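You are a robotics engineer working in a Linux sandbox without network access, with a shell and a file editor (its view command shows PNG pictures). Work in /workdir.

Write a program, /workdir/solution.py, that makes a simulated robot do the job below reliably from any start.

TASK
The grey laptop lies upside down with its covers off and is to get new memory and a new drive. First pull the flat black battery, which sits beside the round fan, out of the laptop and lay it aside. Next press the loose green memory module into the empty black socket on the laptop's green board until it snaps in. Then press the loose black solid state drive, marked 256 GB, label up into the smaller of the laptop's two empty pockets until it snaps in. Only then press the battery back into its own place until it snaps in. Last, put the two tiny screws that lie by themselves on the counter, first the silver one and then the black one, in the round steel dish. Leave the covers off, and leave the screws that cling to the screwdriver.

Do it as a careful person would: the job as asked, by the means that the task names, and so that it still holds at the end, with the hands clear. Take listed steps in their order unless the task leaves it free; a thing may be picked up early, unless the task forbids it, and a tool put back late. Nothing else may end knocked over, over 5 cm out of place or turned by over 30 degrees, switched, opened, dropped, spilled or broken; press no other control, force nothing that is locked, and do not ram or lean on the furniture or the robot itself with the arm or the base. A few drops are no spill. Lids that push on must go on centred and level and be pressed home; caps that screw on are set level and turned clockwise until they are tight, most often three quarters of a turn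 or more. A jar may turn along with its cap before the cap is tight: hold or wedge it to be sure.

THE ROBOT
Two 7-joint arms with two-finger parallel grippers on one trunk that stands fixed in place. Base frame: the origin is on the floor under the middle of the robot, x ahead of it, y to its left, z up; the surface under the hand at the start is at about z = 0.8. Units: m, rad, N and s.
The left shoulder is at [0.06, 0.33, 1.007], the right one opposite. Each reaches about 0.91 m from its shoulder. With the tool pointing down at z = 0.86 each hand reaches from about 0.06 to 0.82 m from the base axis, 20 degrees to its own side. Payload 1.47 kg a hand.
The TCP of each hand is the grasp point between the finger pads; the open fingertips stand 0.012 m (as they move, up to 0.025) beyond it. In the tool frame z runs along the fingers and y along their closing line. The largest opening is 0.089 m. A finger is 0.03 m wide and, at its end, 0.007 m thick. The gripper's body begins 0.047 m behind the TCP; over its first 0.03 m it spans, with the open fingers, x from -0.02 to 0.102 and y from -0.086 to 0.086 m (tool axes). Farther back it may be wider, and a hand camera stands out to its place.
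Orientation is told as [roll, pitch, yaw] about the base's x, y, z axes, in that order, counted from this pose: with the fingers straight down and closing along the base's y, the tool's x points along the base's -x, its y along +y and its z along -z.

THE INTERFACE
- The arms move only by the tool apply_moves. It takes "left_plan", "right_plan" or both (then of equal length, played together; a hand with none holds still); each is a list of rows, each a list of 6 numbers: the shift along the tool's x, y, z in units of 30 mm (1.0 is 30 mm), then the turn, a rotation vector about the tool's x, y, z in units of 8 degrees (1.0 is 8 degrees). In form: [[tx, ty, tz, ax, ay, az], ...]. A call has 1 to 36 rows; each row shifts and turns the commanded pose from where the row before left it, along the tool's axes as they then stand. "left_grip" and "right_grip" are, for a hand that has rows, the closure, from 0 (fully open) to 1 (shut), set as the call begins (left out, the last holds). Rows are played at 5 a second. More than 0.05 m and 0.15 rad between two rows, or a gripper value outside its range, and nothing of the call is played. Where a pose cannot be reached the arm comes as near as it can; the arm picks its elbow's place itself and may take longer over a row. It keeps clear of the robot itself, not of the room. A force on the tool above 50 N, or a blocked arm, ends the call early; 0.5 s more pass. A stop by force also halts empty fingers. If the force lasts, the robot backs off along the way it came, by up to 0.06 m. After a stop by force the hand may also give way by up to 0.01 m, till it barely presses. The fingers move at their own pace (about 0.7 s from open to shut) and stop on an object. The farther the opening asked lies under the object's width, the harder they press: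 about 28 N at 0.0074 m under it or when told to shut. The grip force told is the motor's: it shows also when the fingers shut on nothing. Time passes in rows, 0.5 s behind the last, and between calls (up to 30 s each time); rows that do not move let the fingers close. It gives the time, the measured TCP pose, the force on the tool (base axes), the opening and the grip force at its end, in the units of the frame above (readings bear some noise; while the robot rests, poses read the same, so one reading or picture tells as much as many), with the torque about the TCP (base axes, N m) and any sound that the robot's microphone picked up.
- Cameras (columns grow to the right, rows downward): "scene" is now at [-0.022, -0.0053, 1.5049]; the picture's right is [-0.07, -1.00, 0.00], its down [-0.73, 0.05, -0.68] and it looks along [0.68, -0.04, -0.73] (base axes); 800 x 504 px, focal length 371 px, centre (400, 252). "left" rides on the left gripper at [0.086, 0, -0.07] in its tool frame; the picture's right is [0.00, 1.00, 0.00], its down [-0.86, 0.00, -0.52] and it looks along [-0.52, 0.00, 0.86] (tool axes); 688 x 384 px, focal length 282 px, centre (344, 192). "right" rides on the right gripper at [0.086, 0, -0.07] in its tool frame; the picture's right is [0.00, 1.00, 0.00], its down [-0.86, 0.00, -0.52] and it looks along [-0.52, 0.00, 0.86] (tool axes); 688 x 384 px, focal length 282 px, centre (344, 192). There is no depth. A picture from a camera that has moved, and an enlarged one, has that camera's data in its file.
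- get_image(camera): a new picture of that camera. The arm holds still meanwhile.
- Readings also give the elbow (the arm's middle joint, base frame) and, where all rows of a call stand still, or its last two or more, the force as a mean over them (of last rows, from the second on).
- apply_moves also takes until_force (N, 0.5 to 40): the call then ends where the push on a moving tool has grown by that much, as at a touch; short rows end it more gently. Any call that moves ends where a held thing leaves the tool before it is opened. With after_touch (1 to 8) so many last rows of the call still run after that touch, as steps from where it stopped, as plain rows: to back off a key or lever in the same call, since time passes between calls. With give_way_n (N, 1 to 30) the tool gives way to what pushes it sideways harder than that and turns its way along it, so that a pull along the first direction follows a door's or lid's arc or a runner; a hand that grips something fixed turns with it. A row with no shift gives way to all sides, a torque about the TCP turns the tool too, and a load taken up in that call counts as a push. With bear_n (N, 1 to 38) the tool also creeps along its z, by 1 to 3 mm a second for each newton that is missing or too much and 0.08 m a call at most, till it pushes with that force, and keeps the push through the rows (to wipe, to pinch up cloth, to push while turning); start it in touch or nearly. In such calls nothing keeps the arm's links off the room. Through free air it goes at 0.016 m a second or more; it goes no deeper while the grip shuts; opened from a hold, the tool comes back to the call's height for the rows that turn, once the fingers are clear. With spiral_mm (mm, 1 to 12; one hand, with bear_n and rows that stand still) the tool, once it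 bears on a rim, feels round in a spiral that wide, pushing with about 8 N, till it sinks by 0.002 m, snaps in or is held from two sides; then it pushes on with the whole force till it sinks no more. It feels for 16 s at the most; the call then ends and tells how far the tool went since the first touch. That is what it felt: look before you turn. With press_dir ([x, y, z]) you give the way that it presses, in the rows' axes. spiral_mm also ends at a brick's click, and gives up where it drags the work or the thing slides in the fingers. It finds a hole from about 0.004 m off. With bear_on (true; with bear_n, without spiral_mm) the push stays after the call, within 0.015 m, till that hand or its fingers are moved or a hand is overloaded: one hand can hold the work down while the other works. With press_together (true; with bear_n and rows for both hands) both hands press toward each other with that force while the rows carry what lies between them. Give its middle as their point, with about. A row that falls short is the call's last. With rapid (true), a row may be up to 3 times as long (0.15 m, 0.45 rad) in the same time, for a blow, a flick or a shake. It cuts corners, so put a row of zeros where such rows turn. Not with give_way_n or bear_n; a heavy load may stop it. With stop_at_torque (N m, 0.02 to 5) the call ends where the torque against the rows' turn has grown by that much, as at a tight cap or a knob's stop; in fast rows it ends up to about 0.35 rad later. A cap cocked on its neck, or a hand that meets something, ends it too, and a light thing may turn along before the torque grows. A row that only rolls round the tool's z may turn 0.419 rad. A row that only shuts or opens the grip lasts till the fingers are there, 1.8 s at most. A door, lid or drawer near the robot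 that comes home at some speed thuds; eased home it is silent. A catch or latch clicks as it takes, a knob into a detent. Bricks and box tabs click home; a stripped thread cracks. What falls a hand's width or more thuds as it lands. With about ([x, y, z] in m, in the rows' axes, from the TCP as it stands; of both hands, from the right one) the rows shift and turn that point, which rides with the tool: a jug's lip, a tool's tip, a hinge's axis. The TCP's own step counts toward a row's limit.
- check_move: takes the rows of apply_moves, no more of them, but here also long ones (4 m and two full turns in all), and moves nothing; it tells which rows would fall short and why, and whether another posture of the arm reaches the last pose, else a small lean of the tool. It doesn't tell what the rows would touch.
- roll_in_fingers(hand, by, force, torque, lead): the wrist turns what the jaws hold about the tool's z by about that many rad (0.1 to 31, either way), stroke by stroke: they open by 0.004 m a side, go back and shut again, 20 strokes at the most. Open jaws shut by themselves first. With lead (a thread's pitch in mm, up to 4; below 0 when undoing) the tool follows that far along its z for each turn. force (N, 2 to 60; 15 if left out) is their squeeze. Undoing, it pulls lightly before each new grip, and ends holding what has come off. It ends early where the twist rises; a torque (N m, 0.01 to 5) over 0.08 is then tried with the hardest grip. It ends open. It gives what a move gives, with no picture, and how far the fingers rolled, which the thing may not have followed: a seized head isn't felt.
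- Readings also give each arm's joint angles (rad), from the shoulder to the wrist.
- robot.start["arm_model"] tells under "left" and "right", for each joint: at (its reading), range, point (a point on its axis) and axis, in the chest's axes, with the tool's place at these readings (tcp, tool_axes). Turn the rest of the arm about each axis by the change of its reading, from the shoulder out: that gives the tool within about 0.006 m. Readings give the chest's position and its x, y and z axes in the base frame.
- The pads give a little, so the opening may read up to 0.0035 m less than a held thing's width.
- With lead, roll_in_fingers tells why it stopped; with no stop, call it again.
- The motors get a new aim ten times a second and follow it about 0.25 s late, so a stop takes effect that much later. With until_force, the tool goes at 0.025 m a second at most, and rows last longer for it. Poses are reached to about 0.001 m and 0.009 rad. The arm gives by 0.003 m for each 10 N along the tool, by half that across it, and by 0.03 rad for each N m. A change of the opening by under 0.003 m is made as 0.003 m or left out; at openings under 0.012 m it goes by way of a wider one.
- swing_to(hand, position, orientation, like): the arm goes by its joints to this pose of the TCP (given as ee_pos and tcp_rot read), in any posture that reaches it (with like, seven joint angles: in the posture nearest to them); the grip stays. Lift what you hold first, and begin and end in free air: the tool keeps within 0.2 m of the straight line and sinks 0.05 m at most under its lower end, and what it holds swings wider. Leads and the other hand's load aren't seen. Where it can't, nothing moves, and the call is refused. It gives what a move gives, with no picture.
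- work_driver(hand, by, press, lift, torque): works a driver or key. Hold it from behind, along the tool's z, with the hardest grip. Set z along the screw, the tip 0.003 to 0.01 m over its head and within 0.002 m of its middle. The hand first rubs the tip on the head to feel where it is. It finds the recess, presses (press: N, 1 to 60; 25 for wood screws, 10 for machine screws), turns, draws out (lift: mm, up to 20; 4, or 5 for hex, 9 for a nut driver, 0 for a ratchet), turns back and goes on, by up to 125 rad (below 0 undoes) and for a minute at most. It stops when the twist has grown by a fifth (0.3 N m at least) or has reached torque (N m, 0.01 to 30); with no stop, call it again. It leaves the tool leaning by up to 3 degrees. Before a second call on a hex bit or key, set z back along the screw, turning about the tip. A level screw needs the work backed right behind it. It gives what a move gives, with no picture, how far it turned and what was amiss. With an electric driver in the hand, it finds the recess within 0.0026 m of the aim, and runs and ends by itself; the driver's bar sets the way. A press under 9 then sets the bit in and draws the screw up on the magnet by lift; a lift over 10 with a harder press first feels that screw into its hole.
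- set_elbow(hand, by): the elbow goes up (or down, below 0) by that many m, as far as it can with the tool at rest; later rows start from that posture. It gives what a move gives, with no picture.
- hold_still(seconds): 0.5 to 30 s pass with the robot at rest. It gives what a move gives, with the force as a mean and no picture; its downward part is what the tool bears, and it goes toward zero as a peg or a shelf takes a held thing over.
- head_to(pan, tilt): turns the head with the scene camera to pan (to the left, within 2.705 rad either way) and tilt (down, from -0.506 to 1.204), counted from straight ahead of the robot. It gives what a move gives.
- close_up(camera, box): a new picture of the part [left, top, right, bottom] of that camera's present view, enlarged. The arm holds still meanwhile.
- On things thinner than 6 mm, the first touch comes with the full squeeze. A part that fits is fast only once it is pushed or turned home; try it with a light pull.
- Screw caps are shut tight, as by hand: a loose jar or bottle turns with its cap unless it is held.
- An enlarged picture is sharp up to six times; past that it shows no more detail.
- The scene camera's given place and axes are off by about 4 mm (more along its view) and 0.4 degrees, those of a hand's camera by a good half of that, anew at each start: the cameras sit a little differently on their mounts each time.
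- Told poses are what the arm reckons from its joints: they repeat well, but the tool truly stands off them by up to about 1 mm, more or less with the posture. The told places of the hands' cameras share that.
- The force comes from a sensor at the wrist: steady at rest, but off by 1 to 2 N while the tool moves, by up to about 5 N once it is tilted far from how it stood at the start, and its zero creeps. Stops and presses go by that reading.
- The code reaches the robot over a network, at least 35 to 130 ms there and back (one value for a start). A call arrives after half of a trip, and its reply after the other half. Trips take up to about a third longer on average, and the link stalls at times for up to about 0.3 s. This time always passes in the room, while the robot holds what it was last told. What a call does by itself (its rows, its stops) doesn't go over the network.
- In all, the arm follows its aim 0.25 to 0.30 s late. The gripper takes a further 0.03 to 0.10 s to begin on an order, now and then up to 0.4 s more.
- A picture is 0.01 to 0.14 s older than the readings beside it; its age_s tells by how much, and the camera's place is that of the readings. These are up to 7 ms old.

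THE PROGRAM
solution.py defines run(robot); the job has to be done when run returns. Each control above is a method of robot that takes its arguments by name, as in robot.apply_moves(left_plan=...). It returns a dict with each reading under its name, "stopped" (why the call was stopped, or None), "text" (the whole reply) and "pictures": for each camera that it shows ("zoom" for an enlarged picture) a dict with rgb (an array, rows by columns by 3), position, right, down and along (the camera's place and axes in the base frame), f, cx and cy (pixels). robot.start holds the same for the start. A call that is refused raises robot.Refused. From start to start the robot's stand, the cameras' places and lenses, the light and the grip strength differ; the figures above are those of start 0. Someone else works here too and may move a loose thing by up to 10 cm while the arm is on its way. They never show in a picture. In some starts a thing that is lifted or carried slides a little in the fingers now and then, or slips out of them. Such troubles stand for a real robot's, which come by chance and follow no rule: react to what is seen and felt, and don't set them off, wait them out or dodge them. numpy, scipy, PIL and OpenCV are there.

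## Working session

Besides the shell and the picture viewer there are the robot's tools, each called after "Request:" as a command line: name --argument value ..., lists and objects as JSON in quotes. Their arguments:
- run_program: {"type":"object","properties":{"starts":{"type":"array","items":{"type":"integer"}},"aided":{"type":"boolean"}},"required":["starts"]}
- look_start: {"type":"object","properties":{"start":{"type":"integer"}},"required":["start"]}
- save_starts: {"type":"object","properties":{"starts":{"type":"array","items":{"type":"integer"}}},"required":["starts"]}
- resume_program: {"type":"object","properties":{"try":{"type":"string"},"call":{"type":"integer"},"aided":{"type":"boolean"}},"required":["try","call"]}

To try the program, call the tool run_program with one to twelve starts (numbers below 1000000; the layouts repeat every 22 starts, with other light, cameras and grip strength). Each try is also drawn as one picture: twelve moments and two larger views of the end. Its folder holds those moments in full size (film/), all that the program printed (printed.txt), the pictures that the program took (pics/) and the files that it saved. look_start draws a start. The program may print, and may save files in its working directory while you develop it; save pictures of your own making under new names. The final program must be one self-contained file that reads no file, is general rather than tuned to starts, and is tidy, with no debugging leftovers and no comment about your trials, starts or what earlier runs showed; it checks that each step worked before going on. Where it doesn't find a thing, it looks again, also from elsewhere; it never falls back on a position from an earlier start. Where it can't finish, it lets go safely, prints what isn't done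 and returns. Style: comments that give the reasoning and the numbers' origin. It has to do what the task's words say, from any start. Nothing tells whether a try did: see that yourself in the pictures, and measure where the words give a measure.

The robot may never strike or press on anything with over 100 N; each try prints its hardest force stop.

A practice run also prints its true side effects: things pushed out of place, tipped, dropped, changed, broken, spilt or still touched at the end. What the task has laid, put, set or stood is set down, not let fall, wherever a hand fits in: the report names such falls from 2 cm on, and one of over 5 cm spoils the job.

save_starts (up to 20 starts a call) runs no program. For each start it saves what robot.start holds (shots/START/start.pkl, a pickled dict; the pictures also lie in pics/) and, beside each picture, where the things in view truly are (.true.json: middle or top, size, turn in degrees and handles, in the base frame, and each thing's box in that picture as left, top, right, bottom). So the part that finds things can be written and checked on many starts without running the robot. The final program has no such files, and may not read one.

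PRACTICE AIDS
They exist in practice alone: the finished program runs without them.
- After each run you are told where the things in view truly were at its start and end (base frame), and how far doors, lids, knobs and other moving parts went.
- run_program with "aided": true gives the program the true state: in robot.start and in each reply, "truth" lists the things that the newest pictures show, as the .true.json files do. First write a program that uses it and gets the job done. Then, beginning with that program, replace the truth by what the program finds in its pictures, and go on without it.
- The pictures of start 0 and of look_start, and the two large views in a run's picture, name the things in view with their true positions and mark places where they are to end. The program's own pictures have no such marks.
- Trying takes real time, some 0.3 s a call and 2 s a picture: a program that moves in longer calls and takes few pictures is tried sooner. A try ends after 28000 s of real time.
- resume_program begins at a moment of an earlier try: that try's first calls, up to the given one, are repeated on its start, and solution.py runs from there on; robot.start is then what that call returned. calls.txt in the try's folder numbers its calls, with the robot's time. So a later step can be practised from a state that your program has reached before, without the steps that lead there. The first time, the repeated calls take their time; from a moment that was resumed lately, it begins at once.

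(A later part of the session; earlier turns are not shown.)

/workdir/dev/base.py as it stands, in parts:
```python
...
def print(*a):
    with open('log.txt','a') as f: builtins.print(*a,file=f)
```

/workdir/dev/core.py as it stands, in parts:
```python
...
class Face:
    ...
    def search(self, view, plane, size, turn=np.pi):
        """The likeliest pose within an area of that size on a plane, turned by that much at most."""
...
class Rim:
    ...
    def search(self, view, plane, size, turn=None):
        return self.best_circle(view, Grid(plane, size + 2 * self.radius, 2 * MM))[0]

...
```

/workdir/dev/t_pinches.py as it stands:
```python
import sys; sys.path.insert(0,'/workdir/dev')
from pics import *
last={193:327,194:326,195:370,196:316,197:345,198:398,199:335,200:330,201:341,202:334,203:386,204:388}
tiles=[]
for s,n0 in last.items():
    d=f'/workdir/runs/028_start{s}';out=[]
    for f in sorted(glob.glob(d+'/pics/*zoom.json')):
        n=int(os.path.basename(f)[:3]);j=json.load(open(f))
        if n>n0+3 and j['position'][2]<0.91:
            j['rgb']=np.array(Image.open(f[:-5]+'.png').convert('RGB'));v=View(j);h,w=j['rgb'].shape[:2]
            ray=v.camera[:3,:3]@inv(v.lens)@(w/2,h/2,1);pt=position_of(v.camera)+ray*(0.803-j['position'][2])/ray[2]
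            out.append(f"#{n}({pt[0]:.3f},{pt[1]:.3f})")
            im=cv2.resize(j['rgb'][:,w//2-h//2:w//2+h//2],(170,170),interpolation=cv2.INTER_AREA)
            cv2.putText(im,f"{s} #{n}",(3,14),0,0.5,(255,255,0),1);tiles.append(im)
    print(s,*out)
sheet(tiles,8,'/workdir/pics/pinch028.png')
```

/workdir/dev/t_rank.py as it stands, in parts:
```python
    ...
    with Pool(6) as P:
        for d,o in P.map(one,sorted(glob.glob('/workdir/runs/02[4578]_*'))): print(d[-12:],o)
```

Request:
run_program --starts '[5205,17206,33207,48208,101209,222210,340211,456212,571213,688214,803215,919216]'

```text
start 5205: the program ran to its end; ended at 563 s after 424 calls; force stops 0; side effects: none; picture: runs/029_start5205/film.png
truly, at the start (base frame, m): laptop middle [0.504, 0.027, 0.816], turned -85.0 degrees; steel parts dish middle [0.74, -0.07, 0.822], turned -90.0 degrees; laptop lid middle [0.503, 0.027, 0.805], turned to -0.0 degrees (shut 0.0, open 135.0); laptop battery middle [0.555, -0.011, 0.818], turned -85.0 degrees; cross-head screwdriver middle [0.421, -0.277, 0.81], turned -91.0 degrees; eight gigabyte memory module middle [0.492, -0.252, 0.804], turned -99.0 degrees; solid state drive middle [0.54, 0.34, 0.803], turned -90.0 degrees; cooling fan middle [0.563, -0.102, 0.818], turned to -0.0 degrees (shut 0.0, open 360.0); swivel cap middle [0.419, -0.397, 0.81], turned to 0.0 degrees (shut 0.0, open 360.0)
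truly, at the end (base frame, m): laptop middle [0.505, 0.025, 0.816], turned -84.0 degrees; laptop screw middle [0.723, -0.058, 0.819], turned -90.0 degrees; steel parts dish middle [0.74, -0.07, 0.822], turned -90.0 degrees; laptop screw middle [0.731, -0.091, 0.819], turned -76.0 degrees; swivel cap middle [0.419, -0.397, 0.81], turned to 0.0 degrees (shut 0.0, open 360.0); cross-head screwdriver middle [0.421, -0.277, 0.81], turned -91.0 degrees; anti-slip mat middle [0.557, -0.489, 0.801], its own corners [[0.417, 0.073, 0.801], [0.399, -1.047, 0.801], [0.697, -1.051, 0.801], [0.715, 0.068, 0.801]], 100% lying open; tester screwdriver middle [0.591, -0.723, 0.809], turned -91.0 degrees
truly, parts that move: laptop lid turns from 0 (shut) to 135 (open) degrees: -0 at the start, -0 to -0 on the way, -0 at the end; cooling fan turns from 0 (shut) to 360 (open) degrees: -0 at the start, -0 to -0 on the way, -0 at the end; swivel cap turns from 0 (shut) to 360 (open) degrees: 0 at the start, 0 to 0 on the way, 0 at the end; disc tray slides from 0 (shut) to 115 (open) mm: 0 at the start, 0 to 0 on the way, 0 at the end; kitchen scale tare button slides from 0 (shut) to 2 (open) mm: -0 at the start, -0 to -0 on the way, -0 at the end; middle right sliding door slides from 0 (shut) to 500 (open) mm: 0 at the start, 0 to 0 on the way, 0 at the end; middle left sliding door slides from 0 (shut) to 500 (open) mm: 0 at the start, 0 to 0 on the way, 0 at the end
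All steps are done.

start 17206: the program ran to its end; ended at 990 s after 880 calls; force stops 0; side effects: none; picture: runs/029_start17206/film.png
truly, at the start (base frame, m): laptop middle [0.504, -0.023, 0.816], turned -85.0 degrees; steel parts dish middle [0.74, -0.12, 0.822], turned -90.0 degrees; cross-head screwdriver middle [0.421, -0.327, 0.81], turned -91.0 degrees; eight gigabyte memory module middle [0.492, -0.302, 0.804], turned -99.0 degrees; laptop lid middle [0.503, -0.023, 0.805], turned to -0.0 degrees (shut 0.0, open 135.0); solid state drive middle [0.54, 0.29, 0.803], turned -90.0 degrees; cooling fan middle [0.563, -0.152, 0.818], turned to -0.0 degrees (shut 0.0, open 360.0); swivel cap middle [0.419, -0.447, 0.81], turned to 0.0 degrees (shut 0.0, open 360.0); laptop battery middle [0.555, -0.061, 0.818], turned -85.0 degrees
truly, at the end (base frame, m): laptop middle [0.506, -0.023, 0.816], turned -84.0 degrees; laptop screw middle [0.718, -0.107, 0.817], turned -108.0 degrees; steel parts dish middle [0.74, -0.12, 0.822], turned -90.0 degrees; laptop screw middle [0.729, -0.141, 0.819], turned -112.0 degrees; swivel cap middle [0.419, -0.447, 0.81], turned to 0.0 degrees (shut 0.0, open 360.0); eject pin middle [0.448, 0.632, 0.8], turned -55.0 degrees; cross-head screwdriver middle [0.421, -0.328, 0.81], turned -91.0 degrees; anti-slip mat middle [0.557, -0.539, 0.801], its own corners [[0.417, 0.023, 0.801], [0.399, -1.097, 0.801], [0.697, -1.101, 0.801], [0.715, 0.018, 0.801]], 100% lying open; tester screwdriver middle [0.591, -0.773, 0.809], turned -92.0 degrees; cleaning cloth middle [0.642, 0.738, 0.801], its own corners [[0.524, 0.844, 0.801], [0.534, 0.627, 0.802], [0.754, 0.636, 0.802], [0.744, 0.853,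 0.802]], 100% lying open
truly, parts that move: laptop lid turns from 0 (shut) to 135 (open) degrees: -0 at the start, -0 to -0 on the way, -0 at the end; cooling fan turns from 0 (shut) to 360 (open) degrees: -0 at the start, -0 to -0 on the way, -0 at the end; swivel cap turns from 0 (shut) to 360 (open) degrees: 0 at the start, 0 to 0 on the way, 0 at the end; disc tray slides from 0 (shut) to 115 (open) mm: 0 at the start, 0 to 0 on the way, 0 at the end; middle right sliding door slides from 0 (shut) to 500 (open) mm: 0 at the start, 0 to 0 on the way, 0 at the end; middle left sliding door slides from 0 (shut) to 500 (open) mm: 0 at the start, 0 to 0 on the way, 0 at the end
All steps are done.

start 33207: the program ran to its end; ended at 818 s after 583 calls; force stops 1, the hardest at 50 N; side effects: none; picture: runs/029_start33207/film.png
truly, at the start (base frame, m): laptop middle [0.454, 0.027, 0.816], turned -85.0 degrees; steel parts dish middle [0.69, -0.07, 0.822], turned -90.0 degrees; eight gigabyte memory module middle [0.442, -0.252, 0.804], turned -99.0 degrees; cooling fan middle [0.513, -0.102, 0.818], turned to -0.0 degrees (shut 0.0, open 360.0); cross-head screwdriver middle [0.371, -0.277, 0.81], turned -91.0 degrees; laptop battery middle [0.505, -0.011, 0.818], turned -85.0 degrees; laptop lid middle [0.453, 0.027, 0.805], turned to -0.0 degrees (shut 0.0, open 135.0); swivel cap middle [0.369, -0.397, 0.81], turned to 0.0 degrees (shut 0.0, open 360.0); solid state drive middle [0.49, 0.34, 0.803], turned -90.0 degrees; anti-slip mat middle [0.507, -0.489, 0.801], its own corners [[0.367, 0.073, 0.801], [0.349, -1.047, 0.801], [0.647, -1.051, 0.801], [0.665, 0.068, 0.801]], 100% lying open
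truly, at the end (base frame, m): laptop middle [0.454, 0.025, 0.816], turned -85.0 degrees; laptop screw middle [0.667, -0.057, 0.819], turned -93.0 degrees; steel parts dish middle [0.69, -0.071, 0.822], turned -89.0 degrees; laptop screw middle [0.677, -0.092, 0.819], turned -74.0 degrees; swivel cap middle [0.369, -0.397, 0.81], turned to 0.0 degrees (shut 0.0, open 360.0); anti-slip mat middle [0.507, -0.489, 0.801], its own corners [[0.367, 0.073, 0.801], [0.349, -1.047, 0.801], [0.647, -1.051, 0.801], [0.665, 0.068, 0.801]], 100% lying open; cross-head screwdriver middle [0.371, -0.277, 0.81], turned -91.0 degrees; tester screwdriver middle [0.541, -0.723, 0.809], turned -91.0 degrees; cleaning cloth middle [0.592, 0.788, 0.801], its own corners [[0.474, 0.894, 0.801], [0.484, 0.677, 0.802], [0.704, 0.686, 0.802], [0.694, 0.903, 0.802]], 100% lying open
truly, parts that move: cooling fan turns from 0 (shut) to 360 (open) degrees: -0 at the start, -0 to 0.1 on the way, 0 at the end; laptop lid turns from 0 (shut) to 135 (open) degrees: -0 at the start, -0 to -0 on the way, -0 at the end; swivel cap turns from 0 (shut) to 360 (open) degrees: 0 at the start, 0 to 0 on the way, 0 at the end; disc tray slides from 0 (shut) to 115 (open) mm: 0 at the start, 0 to 0 on the way, 0 at the end; kitchen scale tare button slides from 0 (shut) to 2 (open) mm: -0 at the start, -0 to -0 on the way, -0 at the end; middle right sliding door slides from 0 (shut) to 500 (open) mm: 0 at the start, 0 to 0 on the way, 0 at the end
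All steps are done.

start 48208: the program ran to its end; ended at 664 s after 505 calls; force stops 0; side effects: none; picture: runs/029_start48208/film.png
truly, at the start (base frame, m): laptop middle [0.454, 0.027, 0.816], turned -85.0 degrees; steel parts dish middle [0.69, -0.07, 0.822], turned -90.0 degrees; laptop lid middle [0.453, 0.027, 0.805], turned to -0.0 degrees (shut 0.0, open 135.0); cooling fan middle [0.513, -0.102, 0.818], turned to -0.0 degrees (shut 0.0, open 360.0); eight gigabyte memory module middle [0.442, -0.252, 0.804], turned -99.0 degrees; cross-head screwdriver middle [0.371, -0.277, 0.81], turned -91.0 degrees; laptop battery middle [0.505, -0.011, 0.818], turned -85.0 degrees; solid state drive middle [0.49, 0.34, 0.803], turned -90.0 degrees; swivel cap middle [0.369, -0.397, 0.81], turned to 0.0 degrees (shut 0.0, open 360.0)
truly, at the end (base frame, m): laptop middle [0.455, 0.027, 0.816], turned -84.0 degrees; laptop screw middle [0.67, -0.057, 0.819], turned -32.0 degrees; steel parts dish middle [0.69, -0.07, 0.822], turned -90.0 degrees; laptop screw middle [0.678, -0.092, 0.819], turned -76.0 degrees; swivel cap middle [0.369, -0.397, 0.81], turned to 0.0 degrees (shut 0.0, open 360.0); anti-slip mat middle [0.507, -0.489, 0.801], its own corners [[0.367, 0.073, 0.801], [0.349, -1.047, 0.801], [0.647, -1.051, 0.801], [0.665, 0.068, 0.801]], 100% lying open; cross-head screwdriver middle [0.371, -0.277, 0.81], turned -91.0 degrees; tester screwdriver middle [0.541, -0.723, 0.809], turned -92.0 degrees; cleaning cloth middle [0.592, 0.788, 0.801], its own corners [[0.474, 0.894, 0.801], [0.484, 0.677, 0.802], [0.704, 0.686, 0.802], [0.694, 0.903, 0.802]], 100% lying open
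truly, parts that move: laptop lid turns from 0 (shut) to 135 (open) degrees: -0 at the start, -0 to -0 on the way, -0 at the end; cooling fan turns from 0 (shut) to 360 (open) degrees: -0 at the start, -0 to -0 on the way, -0 at the end; swivel cap turns from 0 (shut) to 360 (open) degrees: 0 at the start, 0 to 0 on the way, 0 at the end; eject key slides from 0 (shut) to 1 (open) mm: -0 at the start, -0 to -0 on the way, -0 at the end; disc tray slides from 0 (shut) to 115 (open) mm: 0 at the start, 0 to 0 on the way, 0 at the end; kitchen scale tare button slides from 0 (shut) to 2 (open) mm: -0 at the start, -0 to -0 on the way, -0 at the end; middle right sliding door slides from 0 (shut) to 500 (open) mm: 0 at the start, 0 to 0 on the way, 0 at the end
All steps are done.

start 101209: the program ran to its end; ended at 592 s after 444 calls; force stops 1, the hardest at 50 N; side effects: none; picture: runs/029_start101209/film.png
truly, at the start (base frame, m): laptop middle [0.454, 0.027, 0.816], turned -85.0 degrees; steel parts dish middle [0.69, -0.07, 0.822], turned -90.0 degrees; eight gigabyte memory module middle [0.442, -0.252, 0.804], turned -99.0 degrees; cross-head screwdriver middle [0.371, -0.277, 0.81], turned -91.0 degrees; cooling fan middle [0.513, -0.102, 0.818], turned to -0.0 degrees (shut 0.0, open 360.0); solid state drive middle [0.49, 0.34, 0.803], turned -90.0 degrees; swivel cap middle [0.369, -0.397, 0.81], turned to 0.0 degrees (shut 0.0, open 360.0); laptop lid middle [0.453, 0.027, 0.805], turned to -0.0 degrees (shut 0.0, open 135.0); laptop battery middle [0.505, -0.011, 0.818], turned -85.0 degrees; anti-slip mat middle [0.507, -0.489, 0.801], its own corners [[0.367, 0.073, 0.801], [0.349, -1.047, 0.801], [0.647, -1.051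, 0.801], [0.665, 0.068, 0.801]], 100% lying open
truly, at the end (base frame, m): laptop middle [0.455, 0.027, 0.816], turned -84.0 degrees; laptop screw middle [0.67, -0.059, 0.819], turned -93.0 degrees; steel parts dish middle [0.69, -0.07, 0.822], turned -90.0 degrees; laptop screw middle [0.679, -0.092, 0.819], turned -75.0 degrees; swivel cap middle [0.369, -0.397, 0.81], turned to 0.0 degrees (shut 0.0, open 360.0); anti-slip mat middle [0.507, -0.489, 0.801], its own corners [[0.367, 0.073, 0.801], [0.349, -1.047, 0.801], [0.647, -1.051, 0.801], [0.665, 0.068, 0.801]], 100% lying open; cross-head screwdriver middle [0.371, -0.277, 0.81], turned -91.0 degrees; tester screwdriver middle [0.541, -0.723, 0.809], turned -91.0 degrees; cleaning cloth middle [0.592, 0.788, 0.801], its own corners [[0.474, 0.894, 0.801], [0.484, 0.677, 0.802], [0.704, 0.686, 0.802], [0.694, 0.903, 0.802]], 100% lying open
truly, parts that move: cooling fan turns from 0 (shut) to 360 (open) degrees: -0 at the start, -0.1 to -0 on the way, -0.1 at the end; swivel cap turns from 0 (shut) to 360 (open) degrees: 0 at the start, 0 to 0 on the way, 0 at the end; laptop lid turns from 0 (shut) to 135 (open) degrees: -0 at the start, -0 to -0 on the way, -0 at the end; eject key slides from 0 (shut) to 1 (open) mm: -0 at the start, -0 to -0 on the way, -0 at the end; disc tray slides from 0 (shut) to 115 (open) mm: 0 at the start, 0 to 0 on the way, 0 at the end; middle right sliding door slides from 0 (shut) to 500 (open) mm: 0 at the start, 0 to 0 on the way, 0 at the end
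All steps are done.

start 222210: the program ran to its end; ended at 615 s after 461 calls; force stops 0; side effects: none; picture: runs/029_start222210/film.png
truly, at the start (base frame, m): laptop middle [0.504, 0.027, 0.816], turned -85.0 degrees; steel parts dish middle [0.74, -0.07, 0.822], turned -90.0 degrees; laptop lid middle [0.503, 0.027, 0.805], turned to -0.0 degrees (shut 0.0, open 135.0); laptop battery middle [0.555, -0.011, 0.818], turned -85.0 degrees; cross-head screwdriver middle [0.421, -0.277, 0.81], turned -91.0 degrees; eight gigabyte memory module middle [0.492, -0.252, 0.804], turned -99.0 degrees; solid state drive middle [0.54, 0.34, 0.803], turned -90.0 degrees; cooling fan middle [0.563, -0.102, 0.818], turned to -0.0 degrees (shut 0.0, open 360.0); swivel cap middle [0.419, -0.397, 0.81], turned to 0.0 degrees (shut 0.0, open 360.0)
truly, at the end (base frame, m): laptop middle [0.506, 0.026, 0.816], turned -84.0 degrees; laptop screw middle [0.721, -0.059, 0.819], turned -92.0 degrees; steel parts dish middle [0.74, -0.07, 0.822], turned -90.0 degrees; laptop screw middle [0.729, -0.092, 0.819], turned -77.0 degrees; swivel cap middle [0.419, -0.397, 0.81], turned to 0.0 degrees (shut 0.0, open 360.0); cross-head screwdriver middle [0.421, -0.277, 0.81], turned -91.0 degrees; anti-slip mat middle [0.557, -0.489, 0.801], its own corners [[0.417, 0.073, 0.801], [0.399, -1.047, 0.801], [0.697, -1.051, 0.801], [0.715, 0.068, 0.801]], 100% lying open; tester screwdriver middle [0.591, -0.723, 0.809], turned -91.0 degrees
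truly, parts that move: laptop lid turns from 0 (shut) to 135 (open) degrees: -0 at the start, -0 to -0 on the way, -0 at the end; cooling fan turns from 0 (shut) to 360 (open) degrees: -0 at the start, -0.1 to -0 on the way, -0.1 at the end; swivel cap turns from 0 (shut) to 360 (open) degrees: 0 at the start, 0 to 0 on the way, 0 at the end; eject key slides from 0 (shut) to 1 (open) mm: -0 at the start, -0 to -0 on the way, -0 at the end; disc tray slides from 0 (shut) to 115 (open) mm: 0 at the start, 0 to 0 on the way, 0 at the end; kitchen scale tare button slides from 0 (shut) to 2 (open) mm: -0 at the start, -0 to -0 on the way, -0 at the end; middle right sliding door slides from 0 (shut) to 500 (open) mm: 0 at the start, 0 to 0 on the way, 0 at the end; middle left sliding door slides from 0 (shut) to 500 (open) mm: 0 at the start, 0 to 0 on the way, 0 at the end
All steps are done.

start 340211: the program ran to its end; ended at 720 s after 473 calls; force stops 2, the hardest at 50 N; side effects: none; picture: runs/029_start340211/film.png
truly, at the start (base frame, m): laptop middle [0.454, 0.027, 0.816], turned -85.0 degrees; steel parts dish middle [0.69, -0.07, 0.822], turned -90.0 degrees; laptop lid middle [0.453, 0.027, 0.805], turned to -0.0 degrees (shut 0.0, open 135.0); laptop battery middle [0.505, -0.011, 0.818], turned -85.0 degrees; solid state drive middle [0.49, 0.34, 0.803], turned -90.0 degrees; cooling fan middle [0.513, -0.102, 0.818], turned to -0.0 degrees (shut 0.0, open 360.0); eight gigabyte memory module middle [0.442, -0.252, 0.804], turned -99.0 degrees; cross-head screwdriver middle [0.371, -0.277, 0.81], turned -91.0 degrees; swivel cap middle [0.369, -0.397, 0.81], turned to 0.0 degrees (shut 0.0, open 360.0); drive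 case box middle [0.507, 0.193, 0.625], turned -89.0 degrees
truly, at the end (base frame, m): laptop middle [0.455, 0.027, 0.816], turned -84.0 degrees; laptop screw middle [0.669, -0.059, 0.819], turned -2.0 degrees; steel parts dish middle [0.69, -0.07, 0.822], turned -90.0 degrees; laptop screw middle [0.678, -0.091, 0.819], turned -75.0 degrees; swivel cap middle [0.369, -0.397, 0.81], turned to 0.0 degrees (shut 0.0, open 360.0); anti-slip mat middle [0.507, -0.489, 0.801], its own corners [[0.367, 0.073, 0.801], [0.349, -1.046, 0.801], [0.647, -1.051, 0.801], [0.665, 0.069, 0.801]], 100% lying open; cross-head screwdriver middle [0.371, -0.277, 0.81], turned -91.0 degrees; cleaning cloth middle [0.592, 0.788, 0.801], its own corners [[0.474, 0.895, 0.801], [0.484, 0.677, 0.802], [0.703, 0.686, 0.802], [0.694, 0.903, 0.802]], 100% lying open
truly, parts that move: laptop lid turns from 0 (shut) to 135 (open) degrees: -0 at the start, -0 to -0 on the way, -0 at the end; cooling fan turns from 0 (shut) to 360 (open) degrees: -0 at the start, -0 to 0.1 on the way, 0.1 at the end; swivel cap turns from 0 (shut) to 360 (open) degrees: 0 at the start, 0 to 0 on the way, 0 at the end; disc tray slides from 0 (shut) to 115 (open) mm: 0 at the start, 0 to 0 on the way, 0 at the end; kitchen scale tare button slides from 0 (shut) to 2 (open) mm: -0 at the start, -0 to -0 on the way, -0 at the end; middle right sliding door slides from 0 (shut) to 500 (open) mm: 0 at the start, 0 to 0 on the way, 0 at the end
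All steps are done.

start 456212: the program ran to its end; ended at 590 s after 436 calls; force stops 2, the hardest at 50 N; side effects: none; picture: runs/029_start456212/film.png
truly, at the start (base frame, m): laptop middle [0.504, -0.023, 0.816], turned -85.0 degrees; steel parts dish middle [0.74, -0.12, 0.822], turned -90.0 degrees; eight gigabyte memory module middle [0.492, -0.302, 0.804], turned -99.0 degrees; cooling fan middle [0.563, -0.152, 0.818], turned to -0.0 degrees (shut 0.0, open 360.0); cross-head screwdriver middle [0.421, -0.327, 0.81], turned -91.0 degrees; laptop battery middle [0.555, -0.061, 0.818], turned -85.0 degrees; swivel cap middle [0.419, -0.447, 0.81], turned to 0.0 degrees (shut 0.0, open 360.0); laptop lid middle [0.503, -0.023, 0.805], turned to -0.0 degrees (shut 0.0, open 135.0); solid state drive middle [0.54, 0.29, 0.803], turned -90.0 degrees; anti-slip mat middle [0.557, -0.539, 0.801], its own corners [[0.417, 0.023, 0.801], [0.399, -1.097, 0.801], [0.697, -1.101, 0.801], [0.715, 0.018, 0.801]], 100% lying open
truly, at the end (base frame, m): laptop middle [0.506, -0.024, 0.816], turned -84.0 degrees; laptop screw middle [0.72, -0.107, 0.819], turned 17.0 degrees; steel parts dish middle [0.74, -0.12, 0.822], turned -90.0 degrees; laptop screw middle [0.729, -0.141, 0.819], turned -82.0 degrees; swivel cap middle [0.419, -0.447, 0.81], turned to 0.0 degrees (shut 0.0, open 360.0); cross-head screwdriver middle [0.421, -0.327, 0.81], turned -91.0 degrees; anti-slip mat middle [0.557, -0.539, 0.801], its own corners [[0.417, 0.023, 0.801], [0.399, -1.096, 0.801], [0.697, -1.101, 0.801], [0.715, 0.018, 0.801]], 100% lying open; tester screwdriver middle [0.591, -0.772, 0.809], turned -92.0 degrees; cleaning cloth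 middle [0.642, 0.738, 0.801], its own corners [[0.524, 0.844, 0.801], [0.534, 0.627, 0.802], [0.754, 0.636, 0.802], [0.744, 0.853, 0.802]], 100% lying open
truly, parts that move: cooling fan turns from 0 (shut) to 360 (open) degrees: -0 at the start, -0 to -0 on the way, -0 at the end; swivel cap turns from 0 (shut) to 360 (open) degrees: 0 at the start, 0 to 0 on the way, 0 at the end; laptop lid turns from 0 (shut) to 135 (open) degrees: -0 at the start, -0 to -0 on the way, -0 at the end; disc tray slides from 0 (shut) to 115 (open) mm: 0 at the start, 0 to 0 on the way, 0 at the end; middle right sliding door slides from 0 (shut) to 500 (open) mm: 0 at the start, 0 to 0 on the way, 0 at the end; middle left sliding door slides from 0 (shut) to 500 (open) mm: 0 at the start, 0 to 0 on the way, 0 at the end
All steps are done.

start 571213: the program ran to its end; ended at 571 s after 413 calls; force stops 0; side effects: none; picture: runs/029_start571213/film.png
truly, at the start (base frame, m): laptop middle [0.504, -0.023, 0.816], turned -85.0 degrees; steel parts dish middle [0.74, -0.12, 0.822], turned -90.0 degrees; laptop lid middle [0.503, -0.023, 0.805], turned to -0.0 degrees (shut 0.0, open 135.0); solid state drive middle [0.54, 0.29, 0.803], turned -90.0 degrees; laptop battery middle [0.555, -0.061, 0.818], turned -85.0 degrees; cooling fan middle [0.563, -0.152, 0.818], turned to -0.0 degrees (shut 0.0, open 360.0); eight gigabyte memory module middle [0.492, -0.302, 0.804], turned -99.0 degrees; cross-head screwdriver middle [0.421, -0.327, 0.81], turned -91.0 degrees; swivel cap middle [0.419, -0.447, 0.81], turned to 0.0 degrees (shut 0.0, open 360.0)
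truly, at the end (base frame, m): laptop middle [0.504, -0.022, 0.816], turned -85.0 degrees; laptop screw middle [0.721, -0.108, 0.819], turned -1.0 degrees; steel parts dish middle [0.74, -0.12, 0.822], turned -90.0 degrees; laptop screw middle [0.732, -0.14, 0.819], turned -80.0 degrees; swivel cap middle [0.419, -0.447, 0.81], turned to 0.0 degrees (shut 0.0, open 360.0); cross-head screwdriver middle [0.421, -0.327, 0.81], turned -91.0 degrees; anti-slip mat middle [0.557, -0.539, 0.801], its own corners [[0.417, 0.023, 0.801], [0.399, -1.096, 0.801], [0.697, -1.101, 0.801], [0.715, 0.019, 0.801]], 100% lying open; tester screwdriver middle [0.591, -0.772, 0.809], turned -92.0 degrees; cleaning cloth middle [0.642, 0.738, 0.801], its own corners [[0.524, 0.845, 0.801], [0.534, 0.627, 0.802], [0.753, 0.636, 0.802], [0.744, 0.853, 0.802]], 100% lying open
truly, parts that move: laptop lid turns from 0 (shut) to 135 (open) degrees: -0 at the start, -0 to -0 on the way, -0 at the end; cooling fan turns from 0 (shut) to 360 (open) degrees: -0 at the start, -0 to -0 on the way, 0 at the end; swivel cap turns from 0 (shut) to 360 (open) degrees: 0 at the start, 0 to 0 on the way, 0 at the end; kitchen scale tare button slides from 0 (shut) to 2 (open) mm: -0 at the start, -0 to -0 on the way, -0 at the end; disc tray slides from 0 (shut) to 115 (open) mm: 0 at the start, 0 to 0 on the way, 0 at the end; middle right sliding door slides from 0 (shut) to 500 (open) mm: 0 at the start, 0 to 0 on the way, 0 at the end; middle left sliding door slides from 0 (shut) to 500 (open) mm: 0 at the start, 0 to 0 on the way, 0 at the end
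All steps are done.

start 688214: the program ran to its end; ended at 608 s after 442 calls; force stops 0; side effects: none; picture: runs/029_start688214/film.png
truly, at the start (base frame, m): laptop middle [0.504, 0.027, 0.816], turned -85.0 degrees; steel parts dish middle [0.74, -0.07, 0.822], turned -90.0 degrees; laptop lid middle [0.503, 0.027, 0.805], turned to -0.0 degrees (shut 0.0, open 135.0); laptop battery middle [0.555, -0.011, 0.818], turned -85.0 degrees; solid state drive middle [0.54, 0.34, 0.803], turned -90.0 degrees; spare screw middle [0.427, -0.199, 0.818], turned 0.0 degrees; spare screw middle [0.414, -0.199, 0.814], turned 179.0 degrees; cross-head screwdriver middle [0.421, -0.277, 0.81], turned -91.0 degrees; cooling fan middle [0.563, -0.102, 0.818], turned to -0.0 degrees (shut 0.0, open 360.0); eight gigabyte memory module middle [0.492, -0.252, 0.804], turned -99.0 degrees; swivel cap middle [0.419, -0.397, 0.81], turned to 0.0 degrees (shut 0.0, open 360.0)
truly, at the end (base frame, m): laptop middle [0.504, 0.028, 0.816], turned -85.0 degrees; laptop screw middle [0.745, -0.067, 0.817], turned 87.0 degrees; steel parts dish middle [0.74, -0.07, 0.822], turned -90.0 degrees; laptop screw middle [0.719, -0.081, 0.819], turned -75.0 degrees; swivel cap middle [0.419, -0.397, 0.81], turned to 0.0 degrees (shut 0.0, open 360.0); cross-head screwdriver middle [0.421, -0.277, 0.81], turned -91.0 degrees; anti-slip mat middle [0.557, -0.489, 0.801], its own corners [[0.417, 0.073, 0.801], [0.399, -1.047, 0.801], [0.697, -1.051, 0.801], [0.715, 0.069, 0.801]], 100% lying open; tester screwdriver middle [0.591, -0.723, 0.809], turned -92.0 degrees; spare screw middle [0.414, -0.199, 0.814], turned 179.0 degrees; spare screw middle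 [0.427, -0.199, 0.818], turned 0.0 degrees
truly, parts that move: laptop lid turns from 0 (shut) to 135 (open) degrees: -0 at the start, -0 to -0 on the way, -0 at the end; cooling fan turns from 0 (shut) to 360 (open) degrees: -0 at the start, -0 to -0 on the way, 0 at the end; swivel cap turns from 0 (shut) to 360 (open) degrees: 0 at the start, 0 to 0 on the way, 0 at the end; disc tray slides from 0 (shut) to 115 (open) mm: 0 at the start, 0 to 0 on the way, 0 at the end; middle right sliding door slides from 0 (shut) to 500 (open) mm: 0 at the start, 0 to 0 on the way, 0 at the end
All steps are done.

start 803215: the program ran to its end; ended at 644 s after 499 calls; force stops 0; side effects: none; picture: runs/029_start803215/film.png
truly, at the start (base frame, m): laptop middle [0.504, -0.023, 0.816], turned -85.0 degrees; steel parts dish middle [0.74, -0.12, 0.822], turned -90.0 degrees; laptop lid middle [0.503, -0.023, 0.805], turned to -0.0 degrees (shut 0.0, open 135.0); solid state drive middle [0.54, 0.29, 0.803], turned -90.0 degrees; cross-head screwdriver middle [0.421, -0.327, 0.81], turned -91.0 degrees; eight gigabyte memory module middle [0.492, -0.302, 0.804], turned -99.0 degrees; cooling fan middle [0.563, -0.152, 0.818], turned to -0.0 degrees (shut 0.0, open 360.0); laptop battery middle [0.555, -0.061, 0.818], turned -85.0 degrees; swivel cap middle [0.419, -0.447, 0.81], turned to 0.0 degrees (shut 0.0, open 360.0)
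truly, at the end (base frame, m): laptop middle [0.505, -0.023, 0.816], turned -85.0 degrees; laptop screw middle [0.718, -0.106, 0.819], turned -1.0 degrees; steel parts dish middle [0.74, -0.12, 0.822], turned -90.0 degrees; laptop screw middle [0.729, -0.141, 0.819], turned -125.0 degrees; swivel cap middle [0.419, -0.447, 0.81], turned to 0.0 degrees (shut 0.0, open 360.0); eject pin middle [0.448, 0.632, 0.8], turned -55.0 degrees; cross-head screwdriver middle [0.421, -0.327, 0.81], turned -91.0 degrees; anti-slip mat middle [0.557, -0.539, 0.801], its own corners [[0.417, 0.023, 0.801], [0.399, -1.097, 0.801], [0.697, -1.101, 0.801], [0.715, 0.018, 0.801]], 100% lying open; tester screwdriver middle [0.591, -0.773, 0.809], turned -91.0 degrees; cleaning cloth middle [0.642, 0.738, 0.801], its own corners [[0.524, 0.844, 0.801], [0.534, 0.627, 0.802], [0.754, 0.636, 0.802], [0.744, 0.853, 0.802]], 100% lying open
truly, parts that move: laptop lid turns from 0 (shut) to 135 (open) degrees: -0 at the start, -0 to -0 on the way, -0 at the end; cooling fan turns from 0 (shut) to 360 (open) degrees: -0 at the start, -0 to 0.1 on the way, 0 at the end; swivel cap turns from 0 (shut) to 360 (open) degrees: 0 at the start, 0 to 0 on the way, 0 at the end; disc tray slides from 0 (shut) to 115 (open) mm: 0 at the start, 0 to 0 on the way, 0 at the end; middle right sliding door slides from 0 (shut) to 500 (open) mm: 0 at the start, 0 to 0 on the way, 0 at the end; middle left sliding door slides from 0 (shut) to 500 (open) mm: 0 at the start, 0 to 0 on the way, 0 at the end
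All steps are done.

start 919216: the program ran to its end; ended at 600 s after 451 calls; force stops 1, the hardest at 50 N; side effects: none; picture: runs/029_start919216/film.png
truly, at the start (base frame, m): laptop middle [0.454, 0.027, 0.816], turned -85.0 degrees; steel parts dish middle [0.69, -0.07, 0.822], turned -90.0 degrees; eight gigabyte memory module middle [0.442, -0.252, 0.804], turned -99.0 degrees; cooling fan middle [0.513, -0.102, 0.818], turned to -0.0 degrees (shut 0.0, open 360.0); cross-head screwdriver middle [0.371, -0.277, 0.81], turned -91.0 degrees; laptop battery middle [0.505, -0.011, 0.818], turned -85.0 degrees; laptop lid middle [0.453, 0.027, 0.805], turned to -0.0 degrees (shut 0.0, open 135.0); swivel cap middle [0.369, -0.397, 0.81], turned to 0.0 degrees (shut 0.0, open 360.0); solid state drive middle [0.49, 0.34, 0.803], turned -90.0 degrees
truly, at the end (base frame, m): laptop middle [0.455, 0.027, 0.816], turned -84.0 degrees; laptop screw middle [0.669, -0.061, 0.819], turned -2.0 degrees; steel parts dish middle [0.689, -0.071, 0.822], turned -89.0 degrees; laptop screw middle [0.678, -0.09, 0.819], turned -116.0 degrees; swivel cap middle [0.372, -0.39, 0.81], turned to 0.0 degrees (shut 0.0, open 360.0); anti-slip mat middle [0.509, -0.483, 0.801], its own corners [[0.367, 0.073, 0.801], [0.352, -1.038, 0.801], [0.65, -1.042, 0.801], [0.663, 0.067, 0.801]], 100% lying open; cross-head screwdriver middle [0.373, -0.27, 0.81], turned -91.0 degrees; tester screwdriver middle [0.543, -0.715, 0.809], turned -91.0 degrees; cleaning cloth middle [0.592, 0.788, 0.801], its own corners [[0.474, 0.894, 0.801], [0.484, 0.677, 0.802], [0.704, 0.686, 0.802], [0.694, 0.903, 0.802]], 100% lying open
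truly, parts that move: cooling fan turns from 0 (shut) to 360 (open) degrees: -0 at the start, -0 to -0 on the way, 0 at the end; laptop lid turns from 0 (shut) to 135 (open) degrees: -0 at the start, -0 to -0 on the way, -0 at the end; swivel cap turns from 0 (shut) to 360 (open) degrees: 0 at the start, 0 to 0 on the way, 0 at the end; disc tray slides from 0 (shut) to 115 (open) mm: 0 at the start, 0 to 0 on the way, 0 at the end; middle right sliding door slides from 0 (shut) to 500 (open) mm: 0 at the start, 0 to 0 on the way, 0 at the end
All steps are done.
```

```bash
cd /workdir && E='ends={5205:(.505,.025),17206:(.506,-.023),33207:(.454,.025),48208:(.455,.027),101209:(.455,.027),222210:(.506,.026),340211:(.455,.027),456212:(.506,-.024),571213:(.504,-.022),688214:(.504,.028),803215:(.505,-.023),919216:(.455,.027)}'
for t in t_end t_refind; do sed "s/^ends=.*/$E/; s/028/029/g" dev/$t.py > dev/${t}29.py; done
sed -i 's/(.504,.029)/(.504,.028)/' dev/t_end29.py dev/t_refind29.py
python dev/t_end29.py | tee /tmp/end29.txt; OMP_NUM_THREADS=1 python dev/t_refind29.py
L=$(python - <<'EOF'
import re
print('last={'+','.join(f"{l.split()[0]}:{re.search(r'battery #(\d+)',l)[1]}" for l in open('/tmp/end29.txt'))+'}')
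EOF
)
sed "s/^last=.*/$L/; s/028/029/g" dev/t_pinches.py > dev/t_pinches29.py; python dev/t_pinches29.py
sed 's/02\[4578\]_/029_/' dev/t_rank.py > dev/t_rank29.py; OMP_NUM_THREADS=1 python dev/t_rank29.py
```

```text
5205 ['memory module #244 0.92', 'drive #295 0.85', 'battery #339 0.80']
17206 ['memory module #241 0.90', 'drive #346 0.83', 'battery #379 0.81']
33207 ['memory module #336 0.90', 'drive #371 0.81', 'battery #488 0.79']
48208 ['memory module #237 0.91', 'drive #290 0.86', 'battery #393 0.80']
101209 ['memory module #240 0.91', 'drive #278 0.82', 'battery #334 0.80']
222210 ['memory module #266 0.91', 'drive #321 0.81', 'battery #366 0.79']
340211 ['memory module #225 0.91', 'drive #325 0.82', 'battery #383 0.82']
456212 ['memory module #238 0.92', 'drive #275 0.81', 'battery #332 0.79']
571213 ['memory module #245 0.91', 'drive #293 0.83', 'battery #323 0.77']
688214 ['memory module #249 0.90', 'drive #320 0.86', 'battery #352 0.79']
803215 ['memory module #268 0.92', 'drive #321 0.81', 'battery #364 0.78']
919216 ['memory module #246 0.91', 'drive #279 0.80', 'battery #338 0.79']
5205 bat#149(-3,2,0d) mem#199(39,-214,-14d) dri#255(144,229,-5d) bat#302(-7,-317,-0d)
17206 bat#149(-1,0,0d) mem#194(41,-216,-14d) mem#196(41,-216,-14d) dri#251(140,222,-5d) dri#283(97,150,0d) dri#303(96,151,1d) bat#353(-7,-319,0d)
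33207 bat#154(2,1,0d) bat#198(1,-60,5d) bat#260(-2,-244,2d) mem#295(44,-215,-14d) dri#347(143,227,-5d) dri#391(2,1,-0d) bat#396(-4,-318,-0d) bat#420(-1,-122,1d) bat#447(5,-30,-0d)
48208 bat#149(1,0,0d) mem#197(42,-217,-14d) dri#246(143,223,-5d) bat#296(-4,-320,0d) bat#322(-1,-88,0d) bat#352(1,-55,0d)
101209 bat#152(-1,1,0d) mem#202(41,-216,-14d) dri#250(137,226,-5d) dri#302(-4,1,1d) bat#308(-7,-318,0d)
222210 bat#150(-0,3,0d) bat#187(-6,-271,2d) mem#227(43,-214,-14d) mem#229(42,-214,-14d) dri#277(139,227,-5d) bat#328(-6,-316,0d)
340211 bat#154(-0,1,-0d) mem#200(41,-216,-14d) mem#240(-1,1,-1d) dri#296(141,224,-5d) dri#343(0,-0,1d) bat#348(-7,-318,-0d)
456212 bat#149(-4,-3,0d) mem#199(36,-220,-14d) dri#246(144,225,-5d) dri#248(144,226,-5d) dri#297(2,1,2d) bat#303(-10,-324,1d) bat#347(-2,-6,0d)
571213 bat#152(0,-2,0d) mem#202(42,-218,-14d) dri#256(143,224,-5d) bat#300(-5,-323,-0d)
688214 bat#153(-3,-5,0d) mem#206(38,-220,-14d) mem#208(38,-221,-14d) dri#259(141,224,-5d) dri#282(138,224,-6d) bat#326(-9,-324,1d)
803215 bat#150(-3,-1,0d) bat#193(-5,-62,-2d) mem#229(39,-217,-14d) dri#279(141,226,-5d) bat#327(-9,-320,-0d)
919216 bat#152(0,-1,-0d) mem#202(42,-218,-14d) dri#255(140,224,-5d) dri#305(-2,-1,0d) bat#311(-6,-321,-0d)
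5205 #396(0.481,0.232) #443(0.617,-0.239)
17206 #835(0.490,0.181) #861(0.490,0.179) #905(0.619,-0.289)
33207 #567(0.431,0.229) #613(0.569,-0.240)
48208 #474(0.430,0.226) #527(0.573,-0.238)
101209 #413(0.427,0.231) #464(0.566,-0.238)
222210 #427(0.479,0.228) #478(0.621,-0.237)
340211 #450(0.430,0.229) #497(0.571,-0.239)
456212 #404(0.483,0.176) #457(0.618,-0.295)
571213 #383(0.481,0.179) #434(0.618,-0.289)
688214 #410(0.482,0.228) #464(0.616,-0.244)
803215 #469(0.482,0.175) #521(0.620,-0.290)
919216 #417(0.430,0.230) #468(0.570,-0.241)
_start101209 n=23 lap [0.453 0.028] S rank [2] score 3.53 c 8.2 B rank [1] score 4.70 c 17.2
9_start17206 n=24 lap [ 0.503 -0.022] S rank [2] score 4.42 c 10.7 B rank [1] score 4.64 c 13.6
_start222210 n=30 lap [0.504 0.027] S rank [2] score 4.57 c 9.7 B rank [1] score 5.38 c 18.4
9_start33207 n=16 lap [0.454 0.027] S rank [2] score 3.72 c 7.8 B rank [1] score 4.29 c 13.7
_start340211 n=22 lap [0.453 0.028] S rank [2] score 4.48 c 10.1 B rank [1] score 5.95 c 19.9
_start456212 n=25 lap [ 0.504 -0.023] S rank [2] score 4.32 c 8.9 B rank [1] score 4.32 c 18.6
9_start48208 n=22 lap [0.453 0.027] S rank [2] score 2.81 c 6.6 B rank [1] score 4.08 c 16.0
29_start5205 n=22 lap [0.504 0.028] S rank [2] score 4.08 c 10.4 B rank [1] score 4.95 c 20.7
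_start571213 n=21 lap [ 0.504 -0.022] S rank [1] score 4.74 c 10.9 B rank [2] score 4.71 c 17.3
_start688214 n=19 lap [0.503 0.026] S rank [2] score 3.72 c 9.9 B rank [1] score 4.43 c 15.4
_start803215 n=31 lap [ 0.504 -0.022] S rank [4] score 3.22 c 9.2 B rank [1] score 4.72 c 20.2
_start919216 n=20 lap [0.454 0.027] S rank [2] score 4.04 c 8.6 B rank [1] score 4.27 c 15.0
```

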